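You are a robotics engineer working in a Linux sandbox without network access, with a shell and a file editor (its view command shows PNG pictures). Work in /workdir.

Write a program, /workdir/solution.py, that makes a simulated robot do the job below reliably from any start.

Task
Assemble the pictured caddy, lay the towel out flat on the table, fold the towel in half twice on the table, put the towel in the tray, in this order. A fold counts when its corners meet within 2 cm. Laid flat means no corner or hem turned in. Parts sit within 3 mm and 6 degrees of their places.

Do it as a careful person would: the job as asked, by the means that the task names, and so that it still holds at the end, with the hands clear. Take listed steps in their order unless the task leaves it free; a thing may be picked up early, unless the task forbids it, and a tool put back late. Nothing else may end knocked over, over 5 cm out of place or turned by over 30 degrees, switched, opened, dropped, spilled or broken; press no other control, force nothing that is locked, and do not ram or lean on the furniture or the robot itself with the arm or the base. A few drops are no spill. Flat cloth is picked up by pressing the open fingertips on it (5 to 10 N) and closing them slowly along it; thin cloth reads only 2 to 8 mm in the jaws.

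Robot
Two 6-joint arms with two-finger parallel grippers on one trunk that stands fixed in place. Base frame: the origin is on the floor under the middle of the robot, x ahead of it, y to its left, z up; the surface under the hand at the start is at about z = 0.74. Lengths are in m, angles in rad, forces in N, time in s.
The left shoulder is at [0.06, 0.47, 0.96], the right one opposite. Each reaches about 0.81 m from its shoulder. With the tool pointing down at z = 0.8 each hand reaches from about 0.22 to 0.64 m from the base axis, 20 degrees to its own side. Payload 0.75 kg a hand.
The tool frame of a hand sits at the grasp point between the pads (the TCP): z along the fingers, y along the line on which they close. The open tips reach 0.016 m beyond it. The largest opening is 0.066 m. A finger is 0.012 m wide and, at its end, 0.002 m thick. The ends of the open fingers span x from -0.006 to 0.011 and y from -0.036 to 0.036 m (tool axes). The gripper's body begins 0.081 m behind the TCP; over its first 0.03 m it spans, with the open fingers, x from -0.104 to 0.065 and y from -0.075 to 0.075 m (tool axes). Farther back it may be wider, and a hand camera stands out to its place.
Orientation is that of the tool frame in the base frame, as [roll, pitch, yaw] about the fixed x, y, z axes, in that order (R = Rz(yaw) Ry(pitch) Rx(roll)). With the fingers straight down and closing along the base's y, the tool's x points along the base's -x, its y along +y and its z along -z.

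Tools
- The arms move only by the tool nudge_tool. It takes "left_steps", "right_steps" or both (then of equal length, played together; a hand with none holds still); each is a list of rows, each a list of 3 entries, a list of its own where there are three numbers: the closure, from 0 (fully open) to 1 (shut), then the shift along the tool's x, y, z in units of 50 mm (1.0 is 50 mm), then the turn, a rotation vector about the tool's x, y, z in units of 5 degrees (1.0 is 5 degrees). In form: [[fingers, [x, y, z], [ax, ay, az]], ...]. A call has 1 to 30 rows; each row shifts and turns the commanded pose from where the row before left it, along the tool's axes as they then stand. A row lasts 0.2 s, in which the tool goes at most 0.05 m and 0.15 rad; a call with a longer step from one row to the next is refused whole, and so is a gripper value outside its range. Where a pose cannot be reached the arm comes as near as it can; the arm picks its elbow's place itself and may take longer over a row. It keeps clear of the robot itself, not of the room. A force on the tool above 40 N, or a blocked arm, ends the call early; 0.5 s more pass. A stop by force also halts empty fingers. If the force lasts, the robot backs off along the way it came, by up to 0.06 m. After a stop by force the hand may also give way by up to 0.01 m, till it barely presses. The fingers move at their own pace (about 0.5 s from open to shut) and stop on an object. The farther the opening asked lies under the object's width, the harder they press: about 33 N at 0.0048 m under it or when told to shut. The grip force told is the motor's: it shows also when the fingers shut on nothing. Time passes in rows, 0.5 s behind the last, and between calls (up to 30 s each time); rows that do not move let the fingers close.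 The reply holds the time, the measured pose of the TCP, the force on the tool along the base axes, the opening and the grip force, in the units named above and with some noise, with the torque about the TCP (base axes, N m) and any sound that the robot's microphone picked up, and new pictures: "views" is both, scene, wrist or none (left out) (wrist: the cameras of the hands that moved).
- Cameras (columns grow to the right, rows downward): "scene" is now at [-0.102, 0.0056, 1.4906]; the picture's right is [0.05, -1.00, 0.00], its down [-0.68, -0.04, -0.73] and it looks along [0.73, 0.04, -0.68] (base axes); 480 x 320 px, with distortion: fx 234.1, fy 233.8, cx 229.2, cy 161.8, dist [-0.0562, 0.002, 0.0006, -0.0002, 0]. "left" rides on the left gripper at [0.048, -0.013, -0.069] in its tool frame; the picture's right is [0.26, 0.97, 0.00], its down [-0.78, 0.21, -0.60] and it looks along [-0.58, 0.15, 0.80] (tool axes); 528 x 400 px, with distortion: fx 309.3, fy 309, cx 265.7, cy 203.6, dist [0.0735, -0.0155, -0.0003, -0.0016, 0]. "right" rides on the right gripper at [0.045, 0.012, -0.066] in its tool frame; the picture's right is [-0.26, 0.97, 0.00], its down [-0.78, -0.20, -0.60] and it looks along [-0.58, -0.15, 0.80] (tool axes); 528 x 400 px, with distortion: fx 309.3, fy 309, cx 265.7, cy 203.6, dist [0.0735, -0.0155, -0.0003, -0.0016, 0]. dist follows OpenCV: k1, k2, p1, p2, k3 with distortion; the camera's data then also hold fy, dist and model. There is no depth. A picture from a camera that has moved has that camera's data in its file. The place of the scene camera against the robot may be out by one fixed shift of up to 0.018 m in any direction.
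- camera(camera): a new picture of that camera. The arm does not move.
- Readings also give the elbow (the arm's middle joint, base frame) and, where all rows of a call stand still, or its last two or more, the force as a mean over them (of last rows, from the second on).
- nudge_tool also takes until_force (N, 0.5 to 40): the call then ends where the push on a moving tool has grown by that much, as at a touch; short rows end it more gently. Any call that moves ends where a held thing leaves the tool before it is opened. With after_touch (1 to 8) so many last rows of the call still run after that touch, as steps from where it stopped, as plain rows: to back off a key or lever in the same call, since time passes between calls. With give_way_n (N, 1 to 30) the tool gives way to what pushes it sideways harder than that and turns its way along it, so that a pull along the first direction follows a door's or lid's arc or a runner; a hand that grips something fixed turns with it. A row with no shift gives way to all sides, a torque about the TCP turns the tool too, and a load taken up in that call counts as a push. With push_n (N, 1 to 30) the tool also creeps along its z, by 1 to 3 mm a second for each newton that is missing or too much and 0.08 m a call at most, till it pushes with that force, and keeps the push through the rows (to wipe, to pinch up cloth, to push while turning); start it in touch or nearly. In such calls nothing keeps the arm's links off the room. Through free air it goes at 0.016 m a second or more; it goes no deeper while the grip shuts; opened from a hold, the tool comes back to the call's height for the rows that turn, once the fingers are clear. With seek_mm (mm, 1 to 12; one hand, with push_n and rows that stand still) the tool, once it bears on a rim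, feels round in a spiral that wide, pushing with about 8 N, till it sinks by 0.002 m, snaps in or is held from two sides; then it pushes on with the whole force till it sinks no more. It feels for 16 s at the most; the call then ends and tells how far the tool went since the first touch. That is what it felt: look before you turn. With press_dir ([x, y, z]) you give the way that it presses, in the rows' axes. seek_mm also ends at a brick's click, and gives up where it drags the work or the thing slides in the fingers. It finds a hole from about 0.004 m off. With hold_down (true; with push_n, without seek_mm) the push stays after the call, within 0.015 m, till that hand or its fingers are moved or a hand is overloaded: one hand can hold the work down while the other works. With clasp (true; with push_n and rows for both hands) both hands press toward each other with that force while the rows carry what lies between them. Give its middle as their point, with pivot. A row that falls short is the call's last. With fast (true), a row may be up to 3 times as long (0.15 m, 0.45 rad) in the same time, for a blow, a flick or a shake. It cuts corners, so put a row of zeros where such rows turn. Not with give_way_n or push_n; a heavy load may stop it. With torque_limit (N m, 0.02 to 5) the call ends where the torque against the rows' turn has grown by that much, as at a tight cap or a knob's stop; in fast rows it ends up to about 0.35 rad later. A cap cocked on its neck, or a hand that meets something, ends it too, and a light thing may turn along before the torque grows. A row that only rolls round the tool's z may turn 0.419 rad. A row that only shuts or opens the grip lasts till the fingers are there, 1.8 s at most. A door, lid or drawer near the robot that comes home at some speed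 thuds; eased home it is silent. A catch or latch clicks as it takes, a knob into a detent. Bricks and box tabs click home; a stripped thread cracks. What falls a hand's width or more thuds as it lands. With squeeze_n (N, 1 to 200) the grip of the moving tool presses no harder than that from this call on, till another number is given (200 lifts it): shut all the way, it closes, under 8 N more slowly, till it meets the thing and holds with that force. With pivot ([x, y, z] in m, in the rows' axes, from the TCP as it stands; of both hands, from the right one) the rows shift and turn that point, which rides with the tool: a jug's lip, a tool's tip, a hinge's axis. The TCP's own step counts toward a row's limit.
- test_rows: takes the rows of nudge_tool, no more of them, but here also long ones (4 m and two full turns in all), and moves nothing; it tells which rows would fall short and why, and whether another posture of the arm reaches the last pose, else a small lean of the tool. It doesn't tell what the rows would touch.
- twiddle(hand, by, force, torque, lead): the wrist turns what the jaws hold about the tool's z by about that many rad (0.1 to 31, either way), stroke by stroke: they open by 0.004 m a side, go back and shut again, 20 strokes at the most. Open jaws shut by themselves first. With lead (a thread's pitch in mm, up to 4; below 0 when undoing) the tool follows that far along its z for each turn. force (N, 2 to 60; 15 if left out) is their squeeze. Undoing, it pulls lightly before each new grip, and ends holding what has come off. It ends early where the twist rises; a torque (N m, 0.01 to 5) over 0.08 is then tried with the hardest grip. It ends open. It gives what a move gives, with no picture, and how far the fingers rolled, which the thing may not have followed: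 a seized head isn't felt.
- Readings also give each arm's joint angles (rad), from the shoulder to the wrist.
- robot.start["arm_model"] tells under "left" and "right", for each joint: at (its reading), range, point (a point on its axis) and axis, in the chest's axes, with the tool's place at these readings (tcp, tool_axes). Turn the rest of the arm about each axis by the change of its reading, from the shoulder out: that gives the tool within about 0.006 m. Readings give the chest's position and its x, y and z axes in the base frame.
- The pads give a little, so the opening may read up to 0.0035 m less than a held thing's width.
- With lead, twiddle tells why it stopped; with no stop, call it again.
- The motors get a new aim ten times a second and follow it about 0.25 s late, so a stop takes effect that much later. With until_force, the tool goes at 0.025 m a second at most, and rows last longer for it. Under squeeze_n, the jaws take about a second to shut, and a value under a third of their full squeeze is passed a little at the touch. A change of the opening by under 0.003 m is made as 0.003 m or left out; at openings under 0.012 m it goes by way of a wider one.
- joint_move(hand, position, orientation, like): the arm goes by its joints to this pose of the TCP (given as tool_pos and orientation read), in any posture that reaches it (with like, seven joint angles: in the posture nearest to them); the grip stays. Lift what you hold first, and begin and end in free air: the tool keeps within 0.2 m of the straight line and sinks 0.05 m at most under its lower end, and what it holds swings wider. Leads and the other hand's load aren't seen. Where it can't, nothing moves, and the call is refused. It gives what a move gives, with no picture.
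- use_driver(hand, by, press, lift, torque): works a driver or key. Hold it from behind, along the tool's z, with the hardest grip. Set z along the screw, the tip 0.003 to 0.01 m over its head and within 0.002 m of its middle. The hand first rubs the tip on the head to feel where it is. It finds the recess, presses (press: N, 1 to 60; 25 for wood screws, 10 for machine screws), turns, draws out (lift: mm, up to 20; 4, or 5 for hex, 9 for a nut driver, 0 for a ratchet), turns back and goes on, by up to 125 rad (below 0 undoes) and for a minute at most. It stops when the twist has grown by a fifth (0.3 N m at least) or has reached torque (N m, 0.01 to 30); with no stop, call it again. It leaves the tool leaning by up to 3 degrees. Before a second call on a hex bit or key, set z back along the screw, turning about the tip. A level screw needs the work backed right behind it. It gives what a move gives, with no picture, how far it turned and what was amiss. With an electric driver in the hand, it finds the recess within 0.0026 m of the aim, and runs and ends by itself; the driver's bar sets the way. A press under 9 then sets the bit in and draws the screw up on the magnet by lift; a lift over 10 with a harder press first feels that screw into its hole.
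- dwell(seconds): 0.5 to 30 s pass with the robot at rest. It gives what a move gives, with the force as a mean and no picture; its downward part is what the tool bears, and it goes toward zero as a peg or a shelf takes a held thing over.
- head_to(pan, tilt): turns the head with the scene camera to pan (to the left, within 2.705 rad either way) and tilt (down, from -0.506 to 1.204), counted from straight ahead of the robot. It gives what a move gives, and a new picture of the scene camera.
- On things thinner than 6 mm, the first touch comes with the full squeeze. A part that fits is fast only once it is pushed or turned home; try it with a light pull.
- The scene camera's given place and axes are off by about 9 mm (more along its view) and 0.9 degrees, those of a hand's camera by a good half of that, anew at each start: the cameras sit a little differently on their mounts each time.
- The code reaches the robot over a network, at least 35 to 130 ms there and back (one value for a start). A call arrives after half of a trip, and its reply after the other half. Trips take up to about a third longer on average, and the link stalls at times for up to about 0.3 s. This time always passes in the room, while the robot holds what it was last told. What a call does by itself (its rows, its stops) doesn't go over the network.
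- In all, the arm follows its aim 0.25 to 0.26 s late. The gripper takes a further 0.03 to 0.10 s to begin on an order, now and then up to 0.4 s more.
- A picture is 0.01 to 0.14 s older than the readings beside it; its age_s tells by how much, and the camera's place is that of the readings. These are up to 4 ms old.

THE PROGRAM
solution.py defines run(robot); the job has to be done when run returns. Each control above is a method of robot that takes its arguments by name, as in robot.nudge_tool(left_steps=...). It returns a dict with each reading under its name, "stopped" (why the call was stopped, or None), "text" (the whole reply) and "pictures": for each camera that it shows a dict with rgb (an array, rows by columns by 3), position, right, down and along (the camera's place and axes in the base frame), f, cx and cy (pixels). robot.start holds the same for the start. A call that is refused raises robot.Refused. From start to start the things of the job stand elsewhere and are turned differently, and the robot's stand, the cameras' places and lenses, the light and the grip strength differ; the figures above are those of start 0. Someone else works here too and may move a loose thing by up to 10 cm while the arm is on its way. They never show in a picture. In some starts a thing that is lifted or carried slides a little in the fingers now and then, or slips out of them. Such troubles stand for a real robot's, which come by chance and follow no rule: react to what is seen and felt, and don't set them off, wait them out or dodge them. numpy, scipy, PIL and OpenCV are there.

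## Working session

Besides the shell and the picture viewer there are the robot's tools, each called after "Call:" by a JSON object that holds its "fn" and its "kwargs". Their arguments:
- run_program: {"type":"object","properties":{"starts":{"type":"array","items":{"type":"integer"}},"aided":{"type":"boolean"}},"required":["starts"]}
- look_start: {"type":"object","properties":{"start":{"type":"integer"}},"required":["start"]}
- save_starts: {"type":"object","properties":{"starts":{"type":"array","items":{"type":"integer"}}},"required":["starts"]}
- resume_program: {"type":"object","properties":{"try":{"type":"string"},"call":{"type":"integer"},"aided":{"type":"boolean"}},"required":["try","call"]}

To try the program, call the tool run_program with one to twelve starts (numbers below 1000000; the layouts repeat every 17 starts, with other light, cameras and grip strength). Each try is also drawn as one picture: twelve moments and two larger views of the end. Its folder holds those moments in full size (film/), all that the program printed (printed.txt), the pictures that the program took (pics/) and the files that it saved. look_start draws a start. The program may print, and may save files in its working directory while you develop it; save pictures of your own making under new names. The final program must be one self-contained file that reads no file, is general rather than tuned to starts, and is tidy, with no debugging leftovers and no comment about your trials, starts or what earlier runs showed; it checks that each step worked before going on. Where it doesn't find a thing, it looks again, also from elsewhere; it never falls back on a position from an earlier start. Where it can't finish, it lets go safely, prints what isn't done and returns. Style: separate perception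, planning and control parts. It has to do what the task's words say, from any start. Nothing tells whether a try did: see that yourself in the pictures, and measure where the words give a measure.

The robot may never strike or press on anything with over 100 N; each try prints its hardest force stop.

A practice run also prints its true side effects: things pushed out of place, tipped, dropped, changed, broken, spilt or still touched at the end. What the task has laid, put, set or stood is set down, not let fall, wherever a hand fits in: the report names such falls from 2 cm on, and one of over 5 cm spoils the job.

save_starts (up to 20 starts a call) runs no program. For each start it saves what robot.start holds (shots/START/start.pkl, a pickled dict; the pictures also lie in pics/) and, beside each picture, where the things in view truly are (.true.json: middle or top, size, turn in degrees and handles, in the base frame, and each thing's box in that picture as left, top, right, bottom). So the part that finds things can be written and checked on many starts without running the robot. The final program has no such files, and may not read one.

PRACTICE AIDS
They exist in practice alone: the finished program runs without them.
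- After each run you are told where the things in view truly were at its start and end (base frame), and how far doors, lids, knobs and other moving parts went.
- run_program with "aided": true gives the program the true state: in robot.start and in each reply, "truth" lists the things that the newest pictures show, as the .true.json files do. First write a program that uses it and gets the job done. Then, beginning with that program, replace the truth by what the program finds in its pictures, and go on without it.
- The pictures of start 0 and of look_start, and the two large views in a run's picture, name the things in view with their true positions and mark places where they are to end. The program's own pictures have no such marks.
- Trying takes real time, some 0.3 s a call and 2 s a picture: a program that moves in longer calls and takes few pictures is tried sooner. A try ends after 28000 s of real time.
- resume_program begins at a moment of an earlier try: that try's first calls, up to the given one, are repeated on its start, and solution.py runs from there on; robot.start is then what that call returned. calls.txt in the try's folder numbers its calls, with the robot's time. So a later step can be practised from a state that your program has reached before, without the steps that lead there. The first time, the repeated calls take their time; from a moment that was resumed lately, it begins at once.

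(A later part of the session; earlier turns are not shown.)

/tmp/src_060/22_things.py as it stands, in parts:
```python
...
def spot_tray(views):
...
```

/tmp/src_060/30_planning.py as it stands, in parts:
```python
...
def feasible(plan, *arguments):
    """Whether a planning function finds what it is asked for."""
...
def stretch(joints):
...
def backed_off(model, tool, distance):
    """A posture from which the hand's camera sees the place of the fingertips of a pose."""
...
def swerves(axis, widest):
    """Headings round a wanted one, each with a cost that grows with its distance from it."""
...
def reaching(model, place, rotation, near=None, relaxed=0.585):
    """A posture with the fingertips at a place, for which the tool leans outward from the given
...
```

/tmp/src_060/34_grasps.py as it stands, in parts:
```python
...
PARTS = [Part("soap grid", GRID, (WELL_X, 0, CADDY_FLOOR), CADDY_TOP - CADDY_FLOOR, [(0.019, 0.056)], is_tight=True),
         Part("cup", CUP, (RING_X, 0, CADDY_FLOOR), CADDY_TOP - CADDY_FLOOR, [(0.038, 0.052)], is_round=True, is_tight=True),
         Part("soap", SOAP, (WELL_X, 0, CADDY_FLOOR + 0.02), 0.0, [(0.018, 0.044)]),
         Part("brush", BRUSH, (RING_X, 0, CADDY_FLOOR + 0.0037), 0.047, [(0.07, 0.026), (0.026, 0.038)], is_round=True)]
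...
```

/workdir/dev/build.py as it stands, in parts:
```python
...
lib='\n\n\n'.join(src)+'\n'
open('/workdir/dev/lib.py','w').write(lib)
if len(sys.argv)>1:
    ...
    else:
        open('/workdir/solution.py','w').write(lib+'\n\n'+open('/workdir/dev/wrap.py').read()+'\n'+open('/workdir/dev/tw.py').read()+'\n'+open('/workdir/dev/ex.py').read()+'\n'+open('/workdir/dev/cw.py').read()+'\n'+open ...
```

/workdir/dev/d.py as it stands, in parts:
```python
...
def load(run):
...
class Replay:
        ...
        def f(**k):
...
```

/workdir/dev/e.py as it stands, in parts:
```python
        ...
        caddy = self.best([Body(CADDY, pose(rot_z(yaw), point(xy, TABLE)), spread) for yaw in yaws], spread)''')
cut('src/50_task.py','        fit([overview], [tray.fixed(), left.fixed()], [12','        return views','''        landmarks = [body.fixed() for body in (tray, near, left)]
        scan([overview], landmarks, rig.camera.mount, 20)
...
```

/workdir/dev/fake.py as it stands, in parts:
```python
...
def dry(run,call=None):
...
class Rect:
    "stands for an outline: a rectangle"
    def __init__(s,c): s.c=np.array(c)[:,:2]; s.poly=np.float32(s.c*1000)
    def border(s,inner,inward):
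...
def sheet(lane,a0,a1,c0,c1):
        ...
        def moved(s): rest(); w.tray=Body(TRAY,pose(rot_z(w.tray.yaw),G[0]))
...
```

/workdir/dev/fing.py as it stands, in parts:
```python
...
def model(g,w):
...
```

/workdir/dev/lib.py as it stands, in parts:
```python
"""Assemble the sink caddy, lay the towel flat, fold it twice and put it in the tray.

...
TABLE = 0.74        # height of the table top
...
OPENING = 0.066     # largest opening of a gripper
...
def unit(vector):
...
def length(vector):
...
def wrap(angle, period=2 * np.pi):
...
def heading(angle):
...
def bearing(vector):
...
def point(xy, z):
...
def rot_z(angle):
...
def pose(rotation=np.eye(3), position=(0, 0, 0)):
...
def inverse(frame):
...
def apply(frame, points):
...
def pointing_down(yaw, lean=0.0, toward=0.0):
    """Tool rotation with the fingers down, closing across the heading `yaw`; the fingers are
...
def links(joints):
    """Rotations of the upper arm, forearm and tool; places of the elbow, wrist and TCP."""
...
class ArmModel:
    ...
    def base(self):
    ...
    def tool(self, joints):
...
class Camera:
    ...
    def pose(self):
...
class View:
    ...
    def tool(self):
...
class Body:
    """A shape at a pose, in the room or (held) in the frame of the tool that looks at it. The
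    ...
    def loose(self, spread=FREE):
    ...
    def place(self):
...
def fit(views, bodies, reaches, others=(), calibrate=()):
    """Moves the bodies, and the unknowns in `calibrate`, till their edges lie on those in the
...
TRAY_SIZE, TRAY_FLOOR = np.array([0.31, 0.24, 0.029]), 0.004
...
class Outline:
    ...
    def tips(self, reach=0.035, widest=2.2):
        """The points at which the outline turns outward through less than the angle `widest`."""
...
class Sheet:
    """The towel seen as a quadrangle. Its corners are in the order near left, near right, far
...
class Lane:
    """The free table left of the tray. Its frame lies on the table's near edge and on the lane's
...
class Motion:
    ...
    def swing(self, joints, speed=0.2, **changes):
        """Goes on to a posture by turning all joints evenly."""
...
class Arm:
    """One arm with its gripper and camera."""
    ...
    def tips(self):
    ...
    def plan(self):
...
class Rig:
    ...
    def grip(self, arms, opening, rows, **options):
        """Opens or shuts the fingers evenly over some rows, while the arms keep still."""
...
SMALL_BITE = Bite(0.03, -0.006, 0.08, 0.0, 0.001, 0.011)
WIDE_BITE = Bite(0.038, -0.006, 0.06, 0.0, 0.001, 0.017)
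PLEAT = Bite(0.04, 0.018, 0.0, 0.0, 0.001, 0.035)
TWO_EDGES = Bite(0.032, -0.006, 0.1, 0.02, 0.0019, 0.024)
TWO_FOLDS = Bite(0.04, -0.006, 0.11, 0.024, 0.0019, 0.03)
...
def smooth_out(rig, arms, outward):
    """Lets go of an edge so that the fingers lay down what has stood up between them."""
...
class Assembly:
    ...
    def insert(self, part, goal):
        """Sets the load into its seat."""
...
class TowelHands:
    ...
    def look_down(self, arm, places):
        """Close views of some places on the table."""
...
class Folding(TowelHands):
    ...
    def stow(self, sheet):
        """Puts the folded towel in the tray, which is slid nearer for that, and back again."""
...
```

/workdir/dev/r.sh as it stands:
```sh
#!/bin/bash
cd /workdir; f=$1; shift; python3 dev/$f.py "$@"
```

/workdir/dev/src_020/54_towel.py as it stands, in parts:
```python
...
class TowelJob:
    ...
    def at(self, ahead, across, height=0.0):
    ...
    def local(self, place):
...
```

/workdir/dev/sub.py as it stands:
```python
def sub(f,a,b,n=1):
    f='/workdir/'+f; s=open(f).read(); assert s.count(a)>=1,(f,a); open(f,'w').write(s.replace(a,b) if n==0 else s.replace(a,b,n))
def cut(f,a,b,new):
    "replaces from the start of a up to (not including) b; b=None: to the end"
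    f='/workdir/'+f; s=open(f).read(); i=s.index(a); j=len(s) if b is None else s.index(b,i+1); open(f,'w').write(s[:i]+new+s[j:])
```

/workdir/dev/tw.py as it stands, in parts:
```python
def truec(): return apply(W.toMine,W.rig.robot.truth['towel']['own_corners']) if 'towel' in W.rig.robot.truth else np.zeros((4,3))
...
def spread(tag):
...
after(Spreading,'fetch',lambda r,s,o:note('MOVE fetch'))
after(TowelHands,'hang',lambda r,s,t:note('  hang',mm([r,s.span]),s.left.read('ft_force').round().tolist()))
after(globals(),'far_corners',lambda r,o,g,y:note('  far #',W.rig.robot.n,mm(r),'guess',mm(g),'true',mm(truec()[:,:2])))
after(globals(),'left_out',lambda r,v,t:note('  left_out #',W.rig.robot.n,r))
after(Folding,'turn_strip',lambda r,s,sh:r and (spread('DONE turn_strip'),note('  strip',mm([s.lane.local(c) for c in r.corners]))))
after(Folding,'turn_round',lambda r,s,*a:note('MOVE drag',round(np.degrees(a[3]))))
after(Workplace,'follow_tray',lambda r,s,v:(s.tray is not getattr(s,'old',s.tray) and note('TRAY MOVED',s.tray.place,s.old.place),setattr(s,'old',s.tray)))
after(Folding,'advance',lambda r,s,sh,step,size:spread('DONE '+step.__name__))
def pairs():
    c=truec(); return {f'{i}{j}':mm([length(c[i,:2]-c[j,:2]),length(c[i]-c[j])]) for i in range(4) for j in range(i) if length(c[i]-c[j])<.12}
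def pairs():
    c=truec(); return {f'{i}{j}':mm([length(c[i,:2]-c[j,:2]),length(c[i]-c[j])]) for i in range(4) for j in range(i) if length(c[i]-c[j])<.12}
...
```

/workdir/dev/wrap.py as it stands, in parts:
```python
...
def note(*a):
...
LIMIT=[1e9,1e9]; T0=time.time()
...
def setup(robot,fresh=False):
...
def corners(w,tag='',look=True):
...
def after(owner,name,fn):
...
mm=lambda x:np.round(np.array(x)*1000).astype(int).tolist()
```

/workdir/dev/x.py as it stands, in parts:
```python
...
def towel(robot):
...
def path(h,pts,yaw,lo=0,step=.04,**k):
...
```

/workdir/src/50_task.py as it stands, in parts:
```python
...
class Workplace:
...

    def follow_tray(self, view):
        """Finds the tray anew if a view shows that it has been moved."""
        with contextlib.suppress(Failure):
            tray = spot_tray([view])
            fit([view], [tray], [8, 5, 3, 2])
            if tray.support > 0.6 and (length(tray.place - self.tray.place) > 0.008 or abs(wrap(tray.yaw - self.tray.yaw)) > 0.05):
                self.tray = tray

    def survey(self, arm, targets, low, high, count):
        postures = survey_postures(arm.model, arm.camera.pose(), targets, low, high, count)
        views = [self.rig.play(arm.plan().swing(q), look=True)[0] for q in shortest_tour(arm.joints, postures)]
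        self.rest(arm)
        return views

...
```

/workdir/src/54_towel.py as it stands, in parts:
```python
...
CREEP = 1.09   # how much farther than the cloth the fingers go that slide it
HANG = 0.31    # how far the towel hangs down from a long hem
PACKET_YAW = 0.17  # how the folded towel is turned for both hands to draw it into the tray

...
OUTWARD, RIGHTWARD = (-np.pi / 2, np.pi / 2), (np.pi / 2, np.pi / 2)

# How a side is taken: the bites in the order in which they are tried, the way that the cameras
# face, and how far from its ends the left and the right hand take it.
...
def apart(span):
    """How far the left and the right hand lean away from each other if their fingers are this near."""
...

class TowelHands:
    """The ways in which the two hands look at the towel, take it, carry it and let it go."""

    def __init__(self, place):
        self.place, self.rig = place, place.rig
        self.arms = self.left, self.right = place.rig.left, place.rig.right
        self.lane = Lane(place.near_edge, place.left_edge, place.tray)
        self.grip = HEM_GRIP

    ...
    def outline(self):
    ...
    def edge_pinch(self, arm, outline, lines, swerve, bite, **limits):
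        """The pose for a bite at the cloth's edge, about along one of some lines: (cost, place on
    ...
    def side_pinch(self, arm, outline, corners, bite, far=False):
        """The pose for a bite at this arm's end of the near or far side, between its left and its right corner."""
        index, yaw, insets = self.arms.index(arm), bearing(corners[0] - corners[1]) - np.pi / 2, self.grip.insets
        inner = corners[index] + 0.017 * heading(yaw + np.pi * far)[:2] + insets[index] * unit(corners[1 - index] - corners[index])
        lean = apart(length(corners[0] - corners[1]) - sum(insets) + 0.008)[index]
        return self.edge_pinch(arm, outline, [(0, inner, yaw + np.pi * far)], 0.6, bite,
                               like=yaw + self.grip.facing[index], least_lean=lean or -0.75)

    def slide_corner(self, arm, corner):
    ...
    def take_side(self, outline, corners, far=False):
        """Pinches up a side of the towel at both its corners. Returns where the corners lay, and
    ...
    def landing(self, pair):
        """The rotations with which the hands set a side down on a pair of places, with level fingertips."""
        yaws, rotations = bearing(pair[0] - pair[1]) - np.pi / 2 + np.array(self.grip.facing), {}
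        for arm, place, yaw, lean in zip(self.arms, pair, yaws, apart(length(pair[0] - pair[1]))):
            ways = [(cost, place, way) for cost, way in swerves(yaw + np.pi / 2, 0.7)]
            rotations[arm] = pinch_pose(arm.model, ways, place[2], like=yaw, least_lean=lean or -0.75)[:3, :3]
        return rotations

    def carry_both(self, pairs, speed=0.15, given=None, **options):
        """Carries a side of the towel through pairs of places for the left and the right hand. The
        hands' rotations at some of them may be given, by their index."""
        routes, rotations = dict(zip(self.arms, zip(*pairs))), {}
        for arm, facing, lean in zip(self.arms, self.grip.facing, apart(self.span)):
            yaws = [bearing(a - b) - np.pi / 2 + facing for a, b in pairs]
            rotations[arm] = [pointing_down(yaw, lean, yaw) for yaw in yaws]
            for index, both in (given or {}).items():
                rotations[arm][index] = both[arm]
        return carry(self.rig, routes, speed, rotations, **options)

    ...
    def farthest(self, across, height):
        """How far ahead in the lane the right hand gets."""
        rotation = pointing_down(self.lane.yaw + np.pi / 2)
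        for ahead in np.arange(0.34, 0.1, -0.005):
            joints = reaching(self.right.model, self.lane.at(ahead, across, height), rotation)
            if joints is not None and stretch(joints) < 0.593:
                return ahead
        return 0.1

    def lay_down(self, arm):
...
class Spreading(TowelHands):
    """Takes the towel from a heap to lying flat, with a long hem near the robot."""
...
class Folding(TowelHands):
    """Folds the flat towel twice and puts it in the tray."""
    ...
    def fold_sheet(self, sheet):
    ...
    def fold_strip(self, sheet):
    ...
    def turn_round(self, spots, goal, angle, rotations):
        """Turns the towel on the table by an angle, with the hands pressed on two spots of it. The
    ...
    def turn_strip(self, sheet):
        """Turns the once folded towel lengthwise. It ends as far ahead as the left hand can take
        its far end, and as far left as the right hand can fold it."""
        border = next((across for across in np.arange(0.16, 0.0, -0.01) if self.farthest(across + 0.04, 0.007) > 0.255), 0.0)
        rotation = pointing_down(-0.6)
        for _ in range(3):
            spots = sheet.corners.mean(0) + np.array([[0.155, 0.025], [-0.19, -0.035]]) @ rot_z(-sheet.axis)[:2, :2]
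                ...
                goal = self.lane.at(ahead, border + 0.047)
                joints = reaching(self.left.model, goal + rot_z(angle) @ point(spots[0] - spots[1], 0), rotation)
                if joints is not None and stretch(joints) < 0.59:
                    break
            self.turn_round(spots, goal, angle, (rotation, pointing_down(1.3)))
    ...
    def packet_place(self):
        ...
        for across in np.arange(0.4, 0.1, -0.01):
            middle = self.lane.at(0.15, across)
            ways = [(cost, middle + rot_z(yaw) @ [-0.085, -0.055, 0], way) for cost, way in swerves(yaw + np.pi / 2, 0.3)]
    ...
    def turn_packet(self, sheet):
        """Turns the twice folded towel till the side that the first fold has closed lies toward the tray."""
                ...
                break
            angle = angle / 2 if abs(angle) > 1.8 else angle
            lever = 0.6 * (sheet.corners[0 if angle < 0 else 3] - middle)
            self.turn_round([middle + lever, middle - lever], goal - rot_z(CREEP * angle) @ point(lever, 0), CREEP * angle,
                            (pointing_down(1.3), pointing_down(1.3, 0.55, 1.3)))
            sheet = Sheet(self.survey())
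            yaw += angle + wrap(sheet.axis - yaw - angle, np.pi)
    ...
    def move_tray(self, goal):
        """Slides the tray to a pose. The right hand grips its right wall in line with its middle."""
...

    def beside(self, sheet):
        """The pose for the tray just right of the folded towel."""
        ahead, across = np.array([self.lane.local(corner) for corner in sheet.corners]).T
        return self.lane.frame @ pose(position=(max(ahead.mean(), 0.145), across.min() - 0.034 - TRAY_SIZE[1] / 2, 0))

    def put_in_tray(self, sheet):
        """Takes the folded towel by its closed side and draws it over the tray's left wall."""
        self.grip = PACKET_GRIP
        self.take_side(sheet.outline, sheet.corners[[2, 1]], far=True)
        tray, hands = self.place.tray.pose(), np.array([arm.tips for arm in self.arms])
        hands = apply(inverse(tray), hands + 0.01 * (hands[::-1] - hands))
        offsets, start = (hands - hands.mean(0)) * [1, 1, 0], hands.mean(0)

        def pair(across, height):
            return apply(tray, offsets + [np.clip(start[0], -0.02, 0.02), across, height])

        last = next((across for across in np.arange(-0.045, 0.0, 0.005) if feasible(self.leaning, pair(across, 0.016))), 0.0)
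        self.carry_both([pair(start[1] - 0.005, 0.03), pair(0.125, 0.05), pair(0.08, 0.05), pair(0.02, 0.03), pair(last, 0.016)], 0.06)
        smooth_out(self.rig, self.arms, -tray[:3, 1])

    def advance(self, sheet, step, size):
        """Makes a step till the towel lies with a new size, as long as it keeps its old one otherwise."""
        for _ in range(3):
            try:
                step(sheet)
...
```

```bash
cd /workdir; sed -n 40,60p src/22_things.py; grep -n "seat\|^PARTS\|Part(" src/23_parts.py src/34_grasps.py | head -20; cat > /tmp/e4.py <<'E'
import sys; sys.path.insert(0,'/workdir/dev')
from sub import *
T='src/54_towel.py'
cut('src/50_task.py','    def follow_tray(','    def survey(','''    def follow_tray(self, view):
        """Finds the tray anew if a view shows that it has been moved."""
        trays = [self.tray.loose(Body.RESTING)]
        with contextlib.suppress(Failure):
            trays.append(spot_tray([view]))
        for tray in trays:
            fit([view], [tray], [8, 5, 3, 2])
        tray = max(trays, key=lambda tray: tray.support)
        if tray.support > 0.6 and (length(tray.place - self.tray.place) > 0.008 or abs(wrap(tray.yaw - self.tray.yaw)) > 0.05):
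            self.tray = tray

''')
sub(T,'if feasible(self.leaning, pair(across, 0.016))), 0.0)','if at_ease(self.left.model, pair(across, 0.016)[0], pointing_down(0))), 0.0)')
sub(T,'''        for ahead in np.arange(0.34, 0.1, -0.005):
            joints = reaching(self.right.model, self.lane.at(ahead, across, height), rotation)
            if joints is not None and stretch(joints) < 0.593:
                return ahead
        return 0.1
''','''        return next((ahead for ahead in np.arange(0.34, 0.1, -0.005)
                     if at_ease(self.right.model, self.lane.at(ahead, across, height), rotation)), 0.1)
''')
sub(T,'''                joints = reaching(self.left.model, goal + rot_z(angle) @ point(spots[0] - spots[1], 0), rotation)
                if joints is not None and stretch(joints) < 0.59:
''','''                if at_ease(self.left.model, goal + rot_z(angle) @ point(spots[0] - spots[1], 0), rotation, 0.59):
''')
open('/workdir/src/30_planning.py','a').write('''

def at_ease(model, place, rotation, most=0.593):
    """Whether the fingertips get to a place with some of the arm's stretch to spare."""
    joints = reaching(model, place, rotation)
    return joints is not None and stretch(joints) < most
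''')
E
python3 /tmp/e4.py; python3 dev/build.py
cat > dev/fake2.py <<'E'
# dry run of the folding and tray steps, with clearances between the hands and to the assembled caddy
from fake import *
from scipy.spatial import cKDTree
BOX=np.array(list(itertools.product(np.linspace(-.104,.065,9),np.linspace(-.075,.075,8),(-.081,-.096,-.111))))
BACK=np.array(list(itertools.product(np.linspace(-.045,.045,4),np.linspace(-.045,.045,4),np.linspace(-.11,-.22,6))))
FIN=np.array([[0,y,z] for y in (-.03,0,.03) for z in np.linspace(.016,-.08,5)])
def cloud(a,q):
    T=a.model.tool(q); (_,_,_),(e,wr,_)=links(q+a.model.offsets.value); arm=apply(a.model.base(),np.linspace(wr,e,6))
    return np.vstack([apply(T,np.vstack([BOX,BACK,FIN])),arm])
for n in (sys.argv[1:] or range(17)):
    n=int(n); run=sorted(glob.glob(f'/workdir/runs/0[2-5]?_start{n}')+glob.glob(f'/workdir/runs/0[2-5]?_start{n+17}'))[-1].split('/')[-1]
    rig,w=dry(run); T=load(run)[2]; F=Folding(w); S=Spreading(w); L,R=rig.left,rig.right; lane=F.lane; print('==',n,lane.frame[:2,3].round(3))
    c=T['sink caddy']; cad=pose(rot_z(np.radians(c['yaw'])),point(apply(w.toMine,c['centre']),TABLE))
    brush=np.array([apply(cad,[s*abs(PARTS[-1].seat[0,3]),0,z]) for s in (1,-1) for z in np.linspace(0,.17,8)]) 
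    worst=[9,9]; play0=rig.play
    def play(*ms,**o):
        N=max(len(m.steps) for m in ms); Q={a:[rig.J[a]]*N for a in (L,R)}
        for m in ms: Q[m.arm]=[m.steps[min(i,len(m.steps)-1)][0] for i in range(N)]
        for ql,qr in zip(Q[L],Q[R]):
            A,B=cloud(L,ql),cloud(R,qr); worst[0]=min(worst[0],cKDTree(A).query(B)[0].min()); worst[1]=min(worst[1],cKDTree(brush).query(B)[0].min())
        return play0(*ms,**o)
    rig.play=play; cur=[None]; Arm.width=property(lambda s:max(.0045,s.opening)); Arm.look=lambda s:None
    def closely(s,poses):
        rig.play(*[a.plan().swing(backed_off(a.model,T,.12),.25,opening=OPENING) for a,T in poses.items()]); return [cur[0].outline]*len(poses)
    TowelHands.look_closely=closely; lib.Outline=lambda *a:None; lib.far_corners=lambda o,g,y:g+[0,.02]; lib.left_out=lambda *a:False
    def survey(s): w.rest(L,R); s.lane=Lane(w.near_edge,w.left_edge,w.tray); return cur[0].outline
    TowelHands.survey=survey; lib.Sheet=lambda o:cur[0]; lib.Hem=lambda o,y:type('H',(),{'corners':o.c[:2].copy()})
    def made(c):
        s=sheet(lane,0,1,0,1); c=np.array(sorted(c,key=lambda p:(bearing(p-c.mean(0))-np.pi/2)%(2*np.pi))); s.corners=c; s.outline=Rect(c); s.sides=np.linalg.norm(np.roll(c,-1,0)-c,axis=1)
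        s.yaw=bearing(c[[0,3]].mean(0)-c[[1,2]].mean(0))-np.pi/2; s.axis=s.yaw+np.pi/2*(s.sides[0]>s.sides[1]); return s
    if not hasattr(lib,'_tr'): lib._tr=Folding.turn_round
    def tr(s,spots,goal,angle,rot):
        lib._tr(s,spots,goal,angle,rot); mid=np.mean(spots,0); end=goal[:2]+rot_z(angle)[:2,:2]@(mid-spots[1])
        cur[0]=made((cur[0].corners-mid)@rot_z(-angle/CREEP)[:2,:2]+end)
    Folding.turn_round=tr
    def step(name,f):
        t=rig.time; worst[:]=9,9
        try: f(); print('  ',name,'ok',round(rig.time-t),'clear',np.round(worst,3),[(a.tips[:2].round(3).tolist(),round(np.degrees(np.arccos(min(1,-a.tool[2,2]))))) for a in (L,R)] if name in('tray','fold2') else '')
        except Failure as e: print('  ',name,'FAIL',e)
    def rest(): w.rest(L,R); L.opening=R.opening=OPENING
    s=cur[0]=sheet(lane,.045,.375,0,.468); step('fold1',lambda:(F.fold_sheet(s),rest()))
    inw=unit(np.roll(s.corners,1,0)-s.corners)+unit(np.roll(s.corners,-1,0)-s.corners)
    print('   iron',[''.join(a.side[0] for a in (L,R) if feasible(pinch_pose,a.model,[(k,p+[.025,0]+.018*heading(y)[:2],y) for k,y in swerves(bearing(v),.5)])) for p,v in zip(s.corners,inw)])
    cur[0]=sheet(lane,.045,.21,0,.468); step('turn',lambda:F.turn_strip(cur[0])); c=lane.local(cur[0].corners[1])[1]
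    step('fold2',lambda:F.fold_strip(cur[0])); far=lane.local(R.tips)[0]; rest()
    cur[0]=sheet(lane,far-.234,far,c,c+.165); step('packet',lambda:F.turn_packet(cur[0])); s=cur[0]; home=w.tray.pose(); g=F.beside(s)
    print('    packet',s.corners.mean(0).round(3),round(s.axis,2),'tray',home[:2,3].round(3),g[:2,3].round(3))
    step('trayL',lambda:F.move_tray(g)); step('tray',lambda:F.put_in_tray(s)); print('     in tray',[apply(inverse(w.tray.pose()),a.tips).round(3) for a in (L,R)]); rest()
    step('trayR',lambda:F.move_tray(home))
E
dev/r.sh fake2 3 15 16 1
```

```text
               circle(0.0275, CADDY_TOP, RING_X), circle(0.031, CADDY_TOP, RING_X)])
CUP = Shape(TEAL, [prism(0.026, 0.026, 0, 0.05, 0.026)], [circle(0.026, 0.05), circle(0.023, 0.05)])
SOAP = Shape(OLIVE, [rounded_box(0.0337, 0.022, 0.024, 0.004)])
GRID = Shape(WHITE, [prism(0.039, 0.028, 0.0188, 0.0198)],
             [np.array([[x, -0.024, 0.0198], [x, 0.024, 0.0198]]) for x in np.arange(-0.033, 0.034, 0.006)]
             + [np.array([[-0.039, y, 0.0198], [0.039, y, 0.0198]]) for y in (-0.024, 0.024)])
BRUSH = Shape(WOOD, [np.vstack([circle(radius / 1000, z / 1000) for radius, z in part]) for part in (
    ((18.2, 0), (15, 21.5)), ((18.6, 21.5), (18.6, 29.5)), ((18.6, 29.5), (9, 37)), ((9, 37), (9, 57)),
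    ((9, 57), (11.9, 61), (13.6, 66), (13.5, 71), (13, 76), (11.4, 80.5), (7.9, 84)), ((7.9, 84), (7.9, 84.1)))])
LEAFLET = Shape(WHITE, [np.array([[x, y, z] for x, z in ((0, 0), (0.135, 0.265), (0.139, 0.263), (0.004, 0)) for y in (-0.21, 0.21)])])
TABLE_EDGE = Shape(WOOD, [], [np.linspace([0.0, 0.0, 0.0], [0.0, -1.0, 0.0], 40)])


class Chart:
    """A map of a part of the table, seen from straight above."""

    def __init__(self, low, high, cell):
        self.low, self.cell = np.array(low[:2], float), cell
        xs, ys = (np.arange(a, b, cell) for a, b in zip(low[:2], high[:2]))
        self.xy = np.stack(np.meshgrid(xs, ys, indexing="ij"), -1)
        self.shape = self.xy.shape[:2]
src/34_grasps.py:11:    """A part of the caddy. Its `seat` is given in the caddy's frame, and lies `sunk` below the
src/34_grasps.py:14:    def __init__(self, name, shape, seat, sunk, grips, is_round=False, is_tight=False):
src/34_grasps.py:15:        self.name, self.shape, self.seat, self.sunk = name, shape, pose(position=seat), sunk
src/34_grasps.py:33:        """The part's poses on its way into its seat. Into a tight one it comes down tipped and a
src/34_grasps.py:46:        """The offset, tilt and spin of the part against its seat, for a pose in the caddy's frame."""
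src/34_grasps.py:47:        frame = inverse(self.seat) @ frame
src/34_grasps.py:54:PARTS = [Part("soap grid", GRID, (WELL_X, 0, CADDY_FLOOR), CADDY_TOP - CADDY_FLOOR, [(0.019, 0.056)], is_tight=True),
src/34_grasps.py:55:         Part("cup", CUP, (RING_X, 0, CADDY_FLOOR), CADDY_TOP - CADDY_FLOOR, [(0.038, 0.052)], is_round=True, is_tight=True),
src/34_grasps.py:56:         Part("soap", SOAP, (WELL_X, 0, CADDY_FLOOR + 0.02), 0.0, [(0.018, 0.044)]),
src/34_grasps.py:57:         Part("brush", BRUSH, (RING_X, 0, CADDY_FLOOR + 0.0037), 0.047, [(0.07, 0.026), (0.026, 0.038)], is_round=True)]Traceback (most recent call last):
  File "/workdir/dev/fake2.py", line 12, in <module>
    rig,w=dry(run); T=load(run)[2]; F=Folding(w); S=Spreading(w); L,R=rig.left,rig.right; lane=F.lane; print('==',n,lane.frame[:2,3].round(3))
                      ~~~~^^^^^
  File "/workdir/dev/d.py", line 16, in load
    rig=Rig(r); w=rig.w=Workplace(rig)
  File "/workdir/dev/lib.py", line 1737, in __init__
    self.left, self.right = Arm(self, "left"), Arm(self, "right")
                            ~~~^^^^^^^^^^^^^^
  File "/workdir/dev/lib.py", line 1654, in __init__
    self.camera = Camera(rig.reading["pictures"][side], self.model, self.joints, self.width)
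                                                                    ^^^^^^^^^^^
  File "/workdir/dev/fake.py", line 8, in <lambda>
    Arm.joints=property(lambda s:J[s]); Arm.width=property(lambda s:max(.002,s.opening)); Arm.read=lambda s,n:np.array([0,0,20.])
                                 ~^^^
KeyError: <lib.Arm object at 0x7f0d6c2ace10>
```

```bash
cd /workdir; sed -i 's/rig,w=dry(run); T=load(run)\[2\];/Arm.joints,Arm.width,Arm.read=OLD; T=load(run)[2]; rig,w=dry(run);/; s/np.linspace(0,.17,8)/np.linspace(0,.1,8)/' dev/fake2.py; time dev/r.sh fake2 3 15 16 1
```

```text
== 3 [0.247 0.1  ]
   jump left 0.47 0 4 [0.13 0.19 2.58 0.71 0.35 0.96] [0.21 0.06 2.6  0.32 0.43 1.43] [0.299 0.552 0.755]
   fold1 ok 26 clear [0.229 0.234] 
   iron ['l', 'lr', '', 'l']
   turn ok 21 clear [0.11  0.268] 
   fold2 ok 26 clear [0.02  0.223] [([0.497, 0.247], 0), ([0.483, 0.125], 46)]
   packet FAIL the right arm cannot reach [0.45 0.16 0.74]
    packet [0.396 0.221] 1.66 tray [ 0.471 -0.082] [ 0.398 -0.057]
   trayL ok 13 clear [0.615 0.158] 
   tray ok 22 clear [0.001 0.165] [([0.462, -0.121], 38), ([0.347, -0.132], 32)]
     in tray [array([ 0.063, -0.065,  0.068]), array([-0.052, -0.075,  0.068])]
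   trayR ok 13 clear [0.615 0.158] 
== 15 [ 0.242 -0.117]
   fold1 ok 26 clear [0.216 0.25 ] 
   iron ['l', 'lr', 'r', 'l']
   turn ok 20 clear [0.079 0.277] 
   fold2 ok 26 clear [0.023 0.264] [([0.511, 0.189], 0), ([0.511, 0.067], 48)]
   packet ok 41 clear [0.006 0.304] 
    packet [0.39  0.214] 0.18 tray [ 0.501 -0.298] [ 0.392 -0.041]
   trayL ok 15 clear [0.596 0.177] 
   tray ok 22 clear [0.001 0.284] [([0.489, -0.095], 37), ([0.307, -0.128], 3)]
     in tray [array([ 0.097, -0.054,  0.068]), array([-0.086, -0.086,  0.068])]
   trayR ok 15 clear [0.593 0.17 ] 
== 16 [ 0.295 -0.071]
   fold1 ok 27 clear [0.22  0.226] 
   iron ['l', 'lr', '', 'l']
   turn ok 36 clear [0.056 0.269] 
   fold2 ok 34 clear [0.023 0.228] [([0.565, 0.183], 0), ([0.558, 0.061], 49)]
   packet FAIL the right arm cannot reach [0.5  0.13 0.74]
    packet [0.446 0.199] 1.65 tray [ 0.497 -0.27 ] [ 0.445 -0.079]
   trayL ok 14 clear [0.647 0.08 ] 
   tray FAIL the left arm cannot reach [ 0.51 -0.1   0.76]
     in tray [array([0.064, 0.2  , 0.017]), array([-0.053,  0.19 ,  0.017])]
   trayR ok 14 clear [0.64  0.067] 
== 1 [0.294 0.035]
   fold1 ok 27 clear [0.222 0.243] 
   iron ['l', 'lr', '', 'l']
   turn ok 37 clear [0.058 0.263] 
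   fold2 ok 27 clear [0.023 0.204] [([0.556, 0.203], 0), ([0.54, 0.081], 46)]
   packet FAIL the right arm cannot reach [0.5  0.14 0.74]
    packet [0.445 0.204] 1.65 tray [ 0.541 -0.144] [ 0.444 -0.073]
   trayL ok 14 clear [0.651 0.17 ] 
   tray FAIL the left arm cannot reach [ 0.51 -0.1   0.76]
     in tray [array([0.064, 0.2  , 0.017]), array([-0.053,  0.19 ,  0.017])]
   trayR ok 14 clear [0.651 0.17 ] 
real	1m29.139s
user	1m27.273s
sys	0m1.570s
```

```bash
cd /workdir; cat > /tmp/e5.py <<'E'
import sys; sys.path.insert(0,'/workdir/dev')
from sub import *
T='src/54_towel.py'
cut(T,'# How a side is taken','class TowelHands','''# How a side is taken: the bites in the order in which they are tried, the way that the cameras face,
# how far from its ends the left and the right hand take it, and how far they lean away from each other.
Grip = collections.namedtuple("Grip", "bites facing insets leans")
HEM_GRIP = Grip((WIDE_BITE, WIDE_BITE, SMALL_BITE, PLEAT), OUTWARD, (0.03, 0.03), (0, 0))
SHEET_GRIP = Grip((SMALL_BITE, WIDE_BITE, WIDE_BITE), OUTWARD, (0.016, 0.016), (0, 0))
STRIP_GRIP = Grip((TWO_EDGES,) * 3, RIGHTWARD, (0.015, 0.028), (0, 0.55))
PACKET_GRIP = Grip((TWO_FOLDS,) * 3, RIGHTWARD, (0.028, 0.022), (0, 0.45))


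''')
sub(T,'''        index, yaw, insets = self.arms.index(arm), bearing(corners[0] - corners[1]) - np.pi / 2, self.grip.insets
        inner = corners[index] + 0.017 * heading(yaw + np.pi * far)[:2] + insets[index] * unit(corners[1 - index] - corners[index])
        lean = apart(length(corners[0] - corners[1]) - sum(insets) + 0.008)[index]
        return self.edge_pinch(arm, outline, [(0, inner, yaw + np.pi * far)], 0.6, bite,
                               like=yaw + self.grip.facing[index], least_lean=lean or -0.75)
''','''        index, yaw, grip = self.arms.index(arm), bearing(corners[0] - corners[1]) - np.pi / 2, self.grip
        inner = corners[index] + 0.017 * heading(yaw + np.pi * far)[:2] + grip.insets[index] * unit(corners[1 - index] - corners[index])
        return self.edge_pinch(arm, outline, [(0, inner, yaw + np.pi * far)], 0.6, bite,
                               like=yaw + grip.facing[index], least_lean=grip.leans[index] or -0.75)
''')
sub(T,'apart(length(pair[0] - pair[1]))','self.grip.leans')
sub(T,'apart(self.span)','self.grip.leans')
sub(T,'''            angle = angle / 2 if abs(angle) > 1.8 else angle
            lever = 0.6 * (sheet.corners[0 if angle < 0 else 3] - middle)
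            self.turn_round([middle + lever, middle - lever], goal - rot_z(CREEP * angle) @ point(lever, 0), CREEP * angle,
                            (pointing_down(1.3), pointing_down(1.3, 0.55, 1.3)))
''','''            way, strokes = 0.65 - 0.6 * angle, 2 if angle < -1.9 else 1
            lever, angle = heading(way) * 0.055 / max(abs(np.sin(way - sheet.axis)), 0.625), angle / strokes
            end = goal if strokes == 1 else self.lane.at(0.15, max(self.lane.local(middle)[1], 0.115))
            self.turn_round([middle + lever[:2], middle - lever[:2]], end - rot_z(CREEP * angle) @ lever, CREEP * angle,
                            (pointing_down(1.3), pointing_down(1.3, 0.55, 1.3)))
''')
E
python3 /tmp/e5.py; python3 dev/build.py; sed -i 's/A,B=cloud(L,ql),cloud(R,qr); worst\[0\]=min(worst\[0\],cKDTree(A).query(B)\[0\].min());/A,B=cloud(L,ql),cloud(R,qr); d=cKDTree(A).query(B)[0].min(); d<worst[0] and where.__setitem__(slice(None),[fingertips(a.model.tool(q)).round(3) for a,q in ((L,ql),(R,qr))]); worst[0]=min(worst[0],d);/; s/worst=\[9,9\];/worst=[9,9]; where=[];/; s/np.round(worst,3),/np.round(worst,3),where if worst[0]<.02 else "",/' dev/fake2.py
sed -i "s/step('fold1',lambda:(F.fold_sheet(s),rest()))/os.environ.get('F1') and step('fold1',lambda:(F.fold_sheet(s),rest()))/" dev/fake2.py
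(dev/r.sh fake2 3 15 4 > /tmp/a.txt &  dev/r.sh fake2 16 1 14 > /tmp/b.txt; wait; cat /tmp/a.txt /tmp/b.txt)
```

```text
== 3 [0.247 0.1  ]
   iron ['l', 'lr', '', 'l']
   turn ok 21 clear [0.11  0.268]  
   fold2 ok 26 clear [0.02  0.223] [array([0.321, 0.225, 0.756]), array([0.322, 0.103, 0.757])] [([0.497, 0.247], 0), ([0.483, 0.125], 46)]
   packet ok 41 clear [0.006 0.256] [array([0.306, 0.223, 0.746]), array([0.426, 0.106, 0.746])] 
    packet [0.396 0.221] 0.18 tray [ 0.471 -0.082] [ 0.398 -0.034]
   trayL ok 13 clear [0.595 0.159]  
   tray ok 22 clear [0.032 0.175]  [([0.493, -0.087], 34), ([0.311, -0.121], 26)]
     in tray [array([ 0.094, -0.054,  0.068]), array([-0.088, -0.086,  0.068])]
   trayR ok 13 clear [0.595 0.159]  
== 15 [ 0.242 -0.117]
   iron ['l', 'lr', 'r', 'l']
   turn ok 20 clear [0.079 0.277]  
   fold2 ok 26 clear [0.023 0.264]  [([0.511, 0.189], 0), ([0.511, 0.067], 48)]
   packet ok 40 clear [0.006 0.28 ] [array([0.333, 0.164, 0.746]), array([0.453, 0.046, 0.746])] 
    packet [0.39  0.214] 0.18 tray [ 0.501 -0.298] [ 0.392 -0.041]
   trayL ok 15 clear [0.596 0.177]  
   tray ok 22 clear [0.025 0.285]  [([0.486, -0.095], 36), ([0.304, -0.128], 26)]
     in tray [array([ 0.094, -0.054,  0.068]), array([-0.088, -0.086,  0.068])]
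   trayR ok 15 clear [0.593 0.17 ]  
== 4 [0.245 0.084]
   iron ['l', 'lr', '', 'l']
   turn ok 21 clear [0.1   0.241]  
   fold2 ok 27 clear [0.023 0.168]  [([0.511, 0.229], 0), ([0.496, 0.107], 46)]
   packet ok 41 clear [0.005 0.223] [array([0.318, 0.207, 0.746]), array([0.438, 0.088, 0.746])] 
    packet [0.395 0.204] 0.17 tray [ 0.43  -0.082] [ 0.395 -0.051]
   trayL ok 13 clear [0.607 0.101]  
   tray ok 23 clear [0.006 0.106] [array([0.457, 0.131, 0.86 ]), array([ 0.388, -0.016,  0.896])] [([0.489, -0.106], 39), ([0.308, -0.137], 26)]
     in tray [array([ 0.094, -0.055,  0.068]), array([-0.086, -0.085,  0.068])]
   trayR ok 13 clear [0.607 0.101]  
== 16 [ 0.295 -0.071]
   iron ['l', 'lr', '', 'l']
   turn ok 36 clear [0.056 0.269]  
   fold2 ok 34 clear [0.023 0.228]  [([0.565, 0.183], 0), ([0.558, 0.061], 49)]
   packet ok 40 clear [0.006 0.259] [array([0.38 , 0.174, 0.746]), array([0.501, 0.056, 0.746])] 
    packet [0.446 0.199] 0.17 tray [ 0.497 -0.27 ] [ 0.445 -0.056]
   trayL ok 14 clear [0.626 0.077]  
   tray FAIL the left arm cannot reach [ 0.54 -0.08  0.76]
     in tray [array([0.096, 0.223, 0.017]), array([-0.09 ,  0.19 ,  0.017])]
   trayR ok 14 clear [0.619 0.065]  
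== 1 [0.294 0.035]
   iron ['l', 'lr', '', 'l']
   turn ok 37 clear [0.058 0.263]  
   fold2 ok 27 clear [0.023 0.204]  [([0.556, 0.203], 0), ([0.54, 0.081], 46)]
   packet ok 41 clear [0.005 0.262] [array([0.362, 0.181, 0.746]), array([0.484, 0.062, 0.746])] 
    packet [0.445 0.204] 0.17 tray [ 0.541 -0.144] [ 0.444 -0.051]
   trayL ok 14 clear [0.632 0.182]  
   tray FAIL the left arm cannot reach [ 0.54 -0.08  0.76]
     in tray [array([0.096, 0.222, 0.017]), array([-0.09 ,  0.19 ,  0.017])]
   trayR ok 15 clear [0.632 0.182]  
== 14 [0.292 0.02 ]
   iron ['l', 'lr', '', 'l']
   turn ok 37 clear [0.067 0.244]  
   fold2 ok 26 clear [0.023 0.155]  [([0.558, 0.191], 0), ([0.533, 0.069], 46)]
   packet ok 40 clear [0.006 0.227] [array([0.356, 0.167, 0.746]), array([0.476, 0.049, 0.746])] 
    packet [0.441 0.211] 0.17 tray [ 0.564 -0.153] [ 0.443 -0.044]
   trayL ok 15 clear [0.619 0.13 ]  
   tray ok 23 clear [0.006 0.133] [array([ 0.537, -0.073,  0.806]), array([ 0.354, -0.123,  0.757])] [([0.537, -0.073], 41), ([0.354, -0.131], 26)]
     in tray [array([ 0.094, -0.029,  0.066]), array([-0.088, -0.086,  0.068])]
   trayR ok 15 clear [0.619 0.13 ]  
```

```bash
cd /workdir; cat > /tmp/e6.py <<'E'
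import sys; sys.path.insert(0,'/workdir/dev')
from sub import *
T='src/54_towel.py'
sub(T,'PACKET_YAW = 0.17','PACKET_YAW = 0.25')
sub(T,'RIGHTWARD, (0.028, 0.022), (0, 0.45))','RIGHTWARD, (0.03, 0.02), (0, 0.55))')
sub(T,'(pointing_down(1.3), pointing_down(1.3, 0.55, 1.3)))','(pointing_down(1.3, -0.25, 1.3), pointing_down(1.3, 0.55, 1.3)))')
sub(T,'middle = self.lane.at(0.15, across)','middle = self.lane.at(max(0.145, 0.41 - self.lane.frame[0, 3]), across)')
cut(T,'    def beside(','    def advance(','''    def beside(self, sheet):
        """The pose for the tray just right of the folded towel."""
        middle, rotation = sheet.corners.mean(0), rot_z(sheet.axis)
        distance = ((middle - sheet.outline.contour) @ rotation[:2, 1]).max() + 0.03 + TRAY_SIZE[1] / 2
        return pose(rotation, point(middle, TABLE) - [0, distance / np.cos(sheet.axis), 0])

    def put_in_tray(self, sheet):
        """Takes the folded towel by its closed side and draws it over the tray's left wall."""
        self.grip = PACKET_GRIP
        self.take_side(sheet.outline, sheet.corners[[2, 1]], far=True)
        tray = self.place.tray.pose()
        start = apply(inverse(tray), (self.left.tips + self.right.tips) / 2)
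        offsets = np.outer([1, -1], [self.span / 2 - 0.001, 0, 0])

        def pair(across, height):
            return apply(tray, offsets + [np.interp(across, [0.03, start[1]], [-0.005, start[0]]), across, height])

        last = next((across for across in np.arange(-0.05, 0.0, 0.005)
                     if at_ease(self.left.model, pair(across, 0.016)[0], pointing_down(PACKET_YAW), 0.597)), 0.0)
        stations = (start[1] - 0.005, 0.03), (0.125, 0.05), (0.08, 0.05), (0.02, 0.03), (last, 0.016)
        self.carry_both([pair(*station) for station in stations], 0.06)
        smooth_out(self.rig, self.arms, -tray[:3, 1])

''')
sub('dev/fake.py','self.poly' if 0 else "s.poly=np.float32(s.c*1000)","s.poly=np.float32(s.c*1000); s.contour=s.c")
E
python3 /tmp/e6.py; python3 dev/build.py; sed -i "/print('   iron'/d" dev/fake2.py
(dev/r.sh fake2 3 15 4 12 > /tmp/a.txt &  dev/r.sh fake2 16 1 14 5 > /tmp/b.txt; wait; cat /tmp/a.txt /tmp/b.txt | grep -v -E "fold2|turn ok")
```

```text
== 3 [0.247 0.1  ]
   packet ok 41 clear [0.011 0.261] [array([0.308, 0.213, 0.746]), array([0.424, 0.104, 0.746])] 
    packet [0.409 0.231] 0.26 tray [ 0.471 -0.082] [ 0.409 -0.009]
   trayL ok 14 clear [0.584 0.159]  
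   tray ok 22 clear [0.053 0.178]  [([0.514, -0.059], 32), ([0.333, -0.107], 32)]
     in tray [array([ 0.089, -0.075,  0.068]), array([-0.099, -0.075,  0.068])]
   trayR ok 14 clear [0.583 0.159]  
== 15 [ 0.242 -0.117]
   packet ok 40 clear [0.011 0.28 ] [array([0.336, 0.156, 0.754]), array([0.452, 0.046, 0.754])] 
    packet [0.408 0.224] 0.26 tray [ 0.501 -0.298] [ 0.408 -0.016]
   trayL ok 16 clear [0.586 0.176]  
   tray ok 23 clear [0.049 0.281]  [([0.512, -0.067], 34), ([0.333, -0.114], 32)]
     in tray [array([ 0.087, -0.075,  0.068]), array([-0.097, -0.075,  0.068])]
   trayR ok 16 clear [0.577 0.14 ]  
== 4 [0.245 0.084]
   packet ok 41 clear [0.01  0.227] [array([0.32 , 0.196, 0.754]), array([0.437, 0.086, 0.754])] 
    packet [0.41  0.214] 0.25 tray [ 0.43  -0.082] [ 0.41  -0.026]
   trayL ok 13 clear [0.59  0.105]  
   tray ok 23 clear [0.046 0.11 ]  [([0.513, -0.077], 37), ([0.334, -0.123], 32)]
     in tray [array([ 0.087, -0.075,  0.068]), array([-0.097, -0.075,  0.068])]
   trayR ok 13 clear [0.587 0.09 ]  
== 12 [0.242 0.033]
   packet ok 41 clear [0.01  0.276] [array([0.322, 0.185, 0.746]), array([0.439, 0.075, 0.746])] 
    packet [0.411 0.223] 0.24 tray [ 0.436 -0.12 ] [ 0.411 -0.017]
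   trayL ok 14 clear [0.582 0.139]  
   tray ok 23 clear [0.031 0.191]  [([0.514, -0.069], 36), ([0.335, -0.113], 32)]
     in tray [array([ 0.087, -0.075,  0.068]), array([-0.097, -0.075,  0.068])]
   trayR ok 13 clear [0.578 0.116]  
== 16 [ 0.295 -0.071]
   packet ok 40 clear [0.015 0.26 ] [array([0.383, 0.166, 0.754]), array([0.5  , 0.056, 0.754])] 
    packet [0.441 0.219] 0.25 tray [ 0.497 -0.27 ] [ 0.441 -0.021]
   trayL ok 15 clear [0.602 0.076]  
   tray ok 22 clear [0.038 0.244]  [([0.543, -0.065], 40), ([0.364, -0.118], 32)]
     in tray [array([ 0.089, -0.068,  0.068]), array([-0.099, -0.075,  0.068])]
   trayR ok 15 clear [0.592 0.045]  
== 1 [0.294 0.035]
   packet ok 41 clear [0.01  0.262] [array([0.365, 0.171, 0.769]), array([0.482, 0.061, 0.769])] 
    packet [0.44  0.224] 0.25 tray [ 0.541 -0.144] [ 0.44  -0.016]
   trayL ok 15 clear [0.607 0.201]  
   tray ok 22 clear [0.036 0.227]  [([0.542, -0.06], 40), ([0.363, -0.112], 32)]
     in tray [array([ 0.089, -0.068,  0.068]), array([-0.099, -0.075,  0.068])]
   trayR ok 15 clear [0.606 0.199]  
== 14 [0.292 0.02 ]
   packet ok 40 clear [0.011 0.226] [array([0.358, 0.157, 0.746]), array([0.474, 0.048, 0.746])] 
    packet [0.436 0.221] 0.25 tray [ 0.564 -0.153] [ 0.436 -0.02 ]
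   trayL ok 15 clear [0.604 0.169]  
   tray ok 22 clear [0.045 0.141]  [([0.539, -0.063], 39), ([0.36, -0.117], 32)]
     in tray [array([ 0.089, -0.068,  0.068]), array([-0.099, -0.075,  0.068])]
   trayR ok 15 clear [0.604 0.169]  
== 5 [ 0.296 -0.066]
   jump right 0.45 5 8 [ 0.75  1.16  0.94  1.38  0.22 -1.56] [ 0.72  1.13  0.87  0.94  0.38 -1.17] [0.561 0.068 0.752]
   packet ok 40 clear [0.015 0.274] [array([0.386, 0.172, 0.761]), array([0.502, 0.063, 0.761])] 
    packet [0.439 0.225] 0.26 tray [ 0.542 -0.252] [ 0.439 -0.015]
   trayL ok 15 clear [0.602 0.158]  
   tray ok 22 clear [0.044 0.261]  [([0.544, -0.065], 40), ([0.363, -0.113], 32)]
     in tray [array([ 0.089, -0.075,  0.068]), array([-0.099, -0.075,  0.068])]
   trayR ok 15 clear [0.589 0.128]  
```

```bash
cd /workdir; cat > /tmp/e7.py <<'E'
import sys; sys.path.insert(0,'/workdir/dev')
from sub import *
F='dev/tw.py'
sub(F,"after(TowelHands,'hang'","after(Spreading,'hang'")
sub(F,"lambda r,v,t:note('  left_out","lambda r,v,o,t:note('  left_out")
sub(F,"np.degrees(a[3])","np.degrees(a[2])")
cut(F,"def pairs():\n    c=truec(); return {f'{i}{j}':mm([length(c[i,:2]-c[j,:2]),length(c[i]-c[j])]) for i in range(4) for j in range(i) if length(c[i]-c[j])<.12}\nafter(Folding,'move_tray'",None,'''after(Folding,'move_tray',lambda r,s,g:note('  tray at #',W.rig.robot.n,mm(s.place.tray.place),round(s.place.tray.yaw,2),'goal',mm(g[:3,3]),round(bearing(g[:3,0]),2),'true',(t:=W.rig.robot.truth.get('tray') or W.rig.robot.truth.get('towel tray')) and (mm(apply(W.toMine,t.get('centre') or t['top'])),t.get('yaw'))))
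def _dog(r,s,near,inward):
    c=truec(); k=np.linalg.norm(c[:,:2]-r[0],axis=1).argmin(); note('  EAR #',W.rig.robot.n,'c',k,'gap',mm(r[1]),'true in',mm((c[k,:2]-r[0])@heading(inward)[:2]),'z',mm(c[k,2]-TABLE),'at',mm(r[0]))
after(Outline,'dog_ear',_dog)
after(globals(),'iron',lambda r,rig,a,*x:note('MOVE iron',a.side))
after(Folding,'turn_packet',lambda r,s,sh:(spread('DONE turn_packet'),note('  packet',mm(r.corners),round(r.axis,2))))
def closeups(s,arm,places,tag):
    try:
        for p in places: s.look_down(arm,[p]); note('  closeup #',W.rig.robot.n,tag)
    except Failure as e: note('no closeup',e)
    W.rest(arm)
def inward(sh,idx,by=.03): return [sh.corners[i]+by*1.4*unit(sh.corners.mean(0)-sh.corners[i]) for i in idx]
def _tray(r,s,sh):
    W.rest(*s.arms); corners(W,'tray'); spread('TRAY'); note('  local',mm(apply(inverse(W.tray.pose()),truec())))
after(Folding,'put_in_tray',_tray)
''')
open('/workdir/dev/exp/y2.py','w').write('''_cb=TowelHands.carry_both
def _film(s,pairs,*a,**k):
    if s.grip is not PACKET_GRIP: return _cb(s,pairs,*a,**k)
    for part in (pairs[:2],pairs[2:4],pairs[4:]): _cb(s,part,*a,**k); corners(W,'  drag')
TowelHands.carry_both=_film
@guarded
def run(robot):
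    rig,w=setup(robot); note('began',time.strftime('%H:%M:%S')); F=Folding(w); LIMIT[1]=1200
    sheet=Sheet(F.survey()); F.fold_sheet(sheet); sheet=Sheet(F.survey()); spread('DONE fold_sheet')
    sheet=F.turn_strip(sheet); F.fold_strip(sheet); sheet=Sheet(F.survey()); spread('DONE fold_strip')
    F.stow(sheet); spread('END'); closeups(F,F.right,[truec().mean(0)],'tray')
''')
E
python3 /tmp/e7.py; python3 dev/build.py y2; python3 -c "import solution"
```

```text
(no output)
```

Call:
{"fn": "resume_program", "kwargs": {"try": "054_start3", "call": 64, "aided": true}}

```text
start 3: the program ran to its end; ended at 513 s after 148 calls; force stops 0; side effects: none; picture: runs/061_start3/film.png
truly, at the start (base frame, m): sink caddy middle [0.319, -0.424, 0.751], turned -62.0 degrees; soap grid middle [0.44, -0.306, 0.758], turned 89.0 degrees; brush cup middle [0.454, -0.474, 0.77], turned -71.0 degrees; olive soap middle [0.566, -0.333, 0.76], turned -179.0 degrees; pot brush middle [0.552, -0.405, 0.79], turned 113.0 degrees; towel middle [0.513, 0.357, 0.765], its own corners [[0.578, 0.318, 0.742], [0.455, 0.25, 0.769], [0.497, 0.309, 0.809], [0.583, 0.545, 0.741]], 24% lying open; table top [0.645, -0.31, 0.74], turned 90.0 degrees; towel tray top [0.469, -0.088, 0.744], turned -106.0 degrees; tray middle [0.469, -0.088, 0.754], turned -106.0 degrees; yellow soap board middle [0.505, -0.365, 0.744], turned -90.0 degrees
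truly, at the end (base frame, m): sink caddy middle [0.319, -0.424, 0.751], turned -62.0 degrees; soap grid middle [0.44, -0.306, 0.758], turned 89.0 degrees; brush cup middle [0.454, -0.474, 0.77], turned -71.0 degrees; olive soap middle [0.566, -0.333, 0.76], turned -179.0 degrees; pot brush middle [0.552, -0.405, 0.79], turned 113.0 degrees; towel middle [0.473, -0.075, 0.748], its own corners [[0.391, 0.027, 0.752], [0.381, 0.029, 0.748], [0.378, 0.03, 0.747], [0.382, 0.03, 0.745]], 25% lying open; table top [0.645, -0.31, 0.74], turned 90.0 degrees; towel tray top [0.463, -0.083, 0.744], turned -103.0 degrees
```

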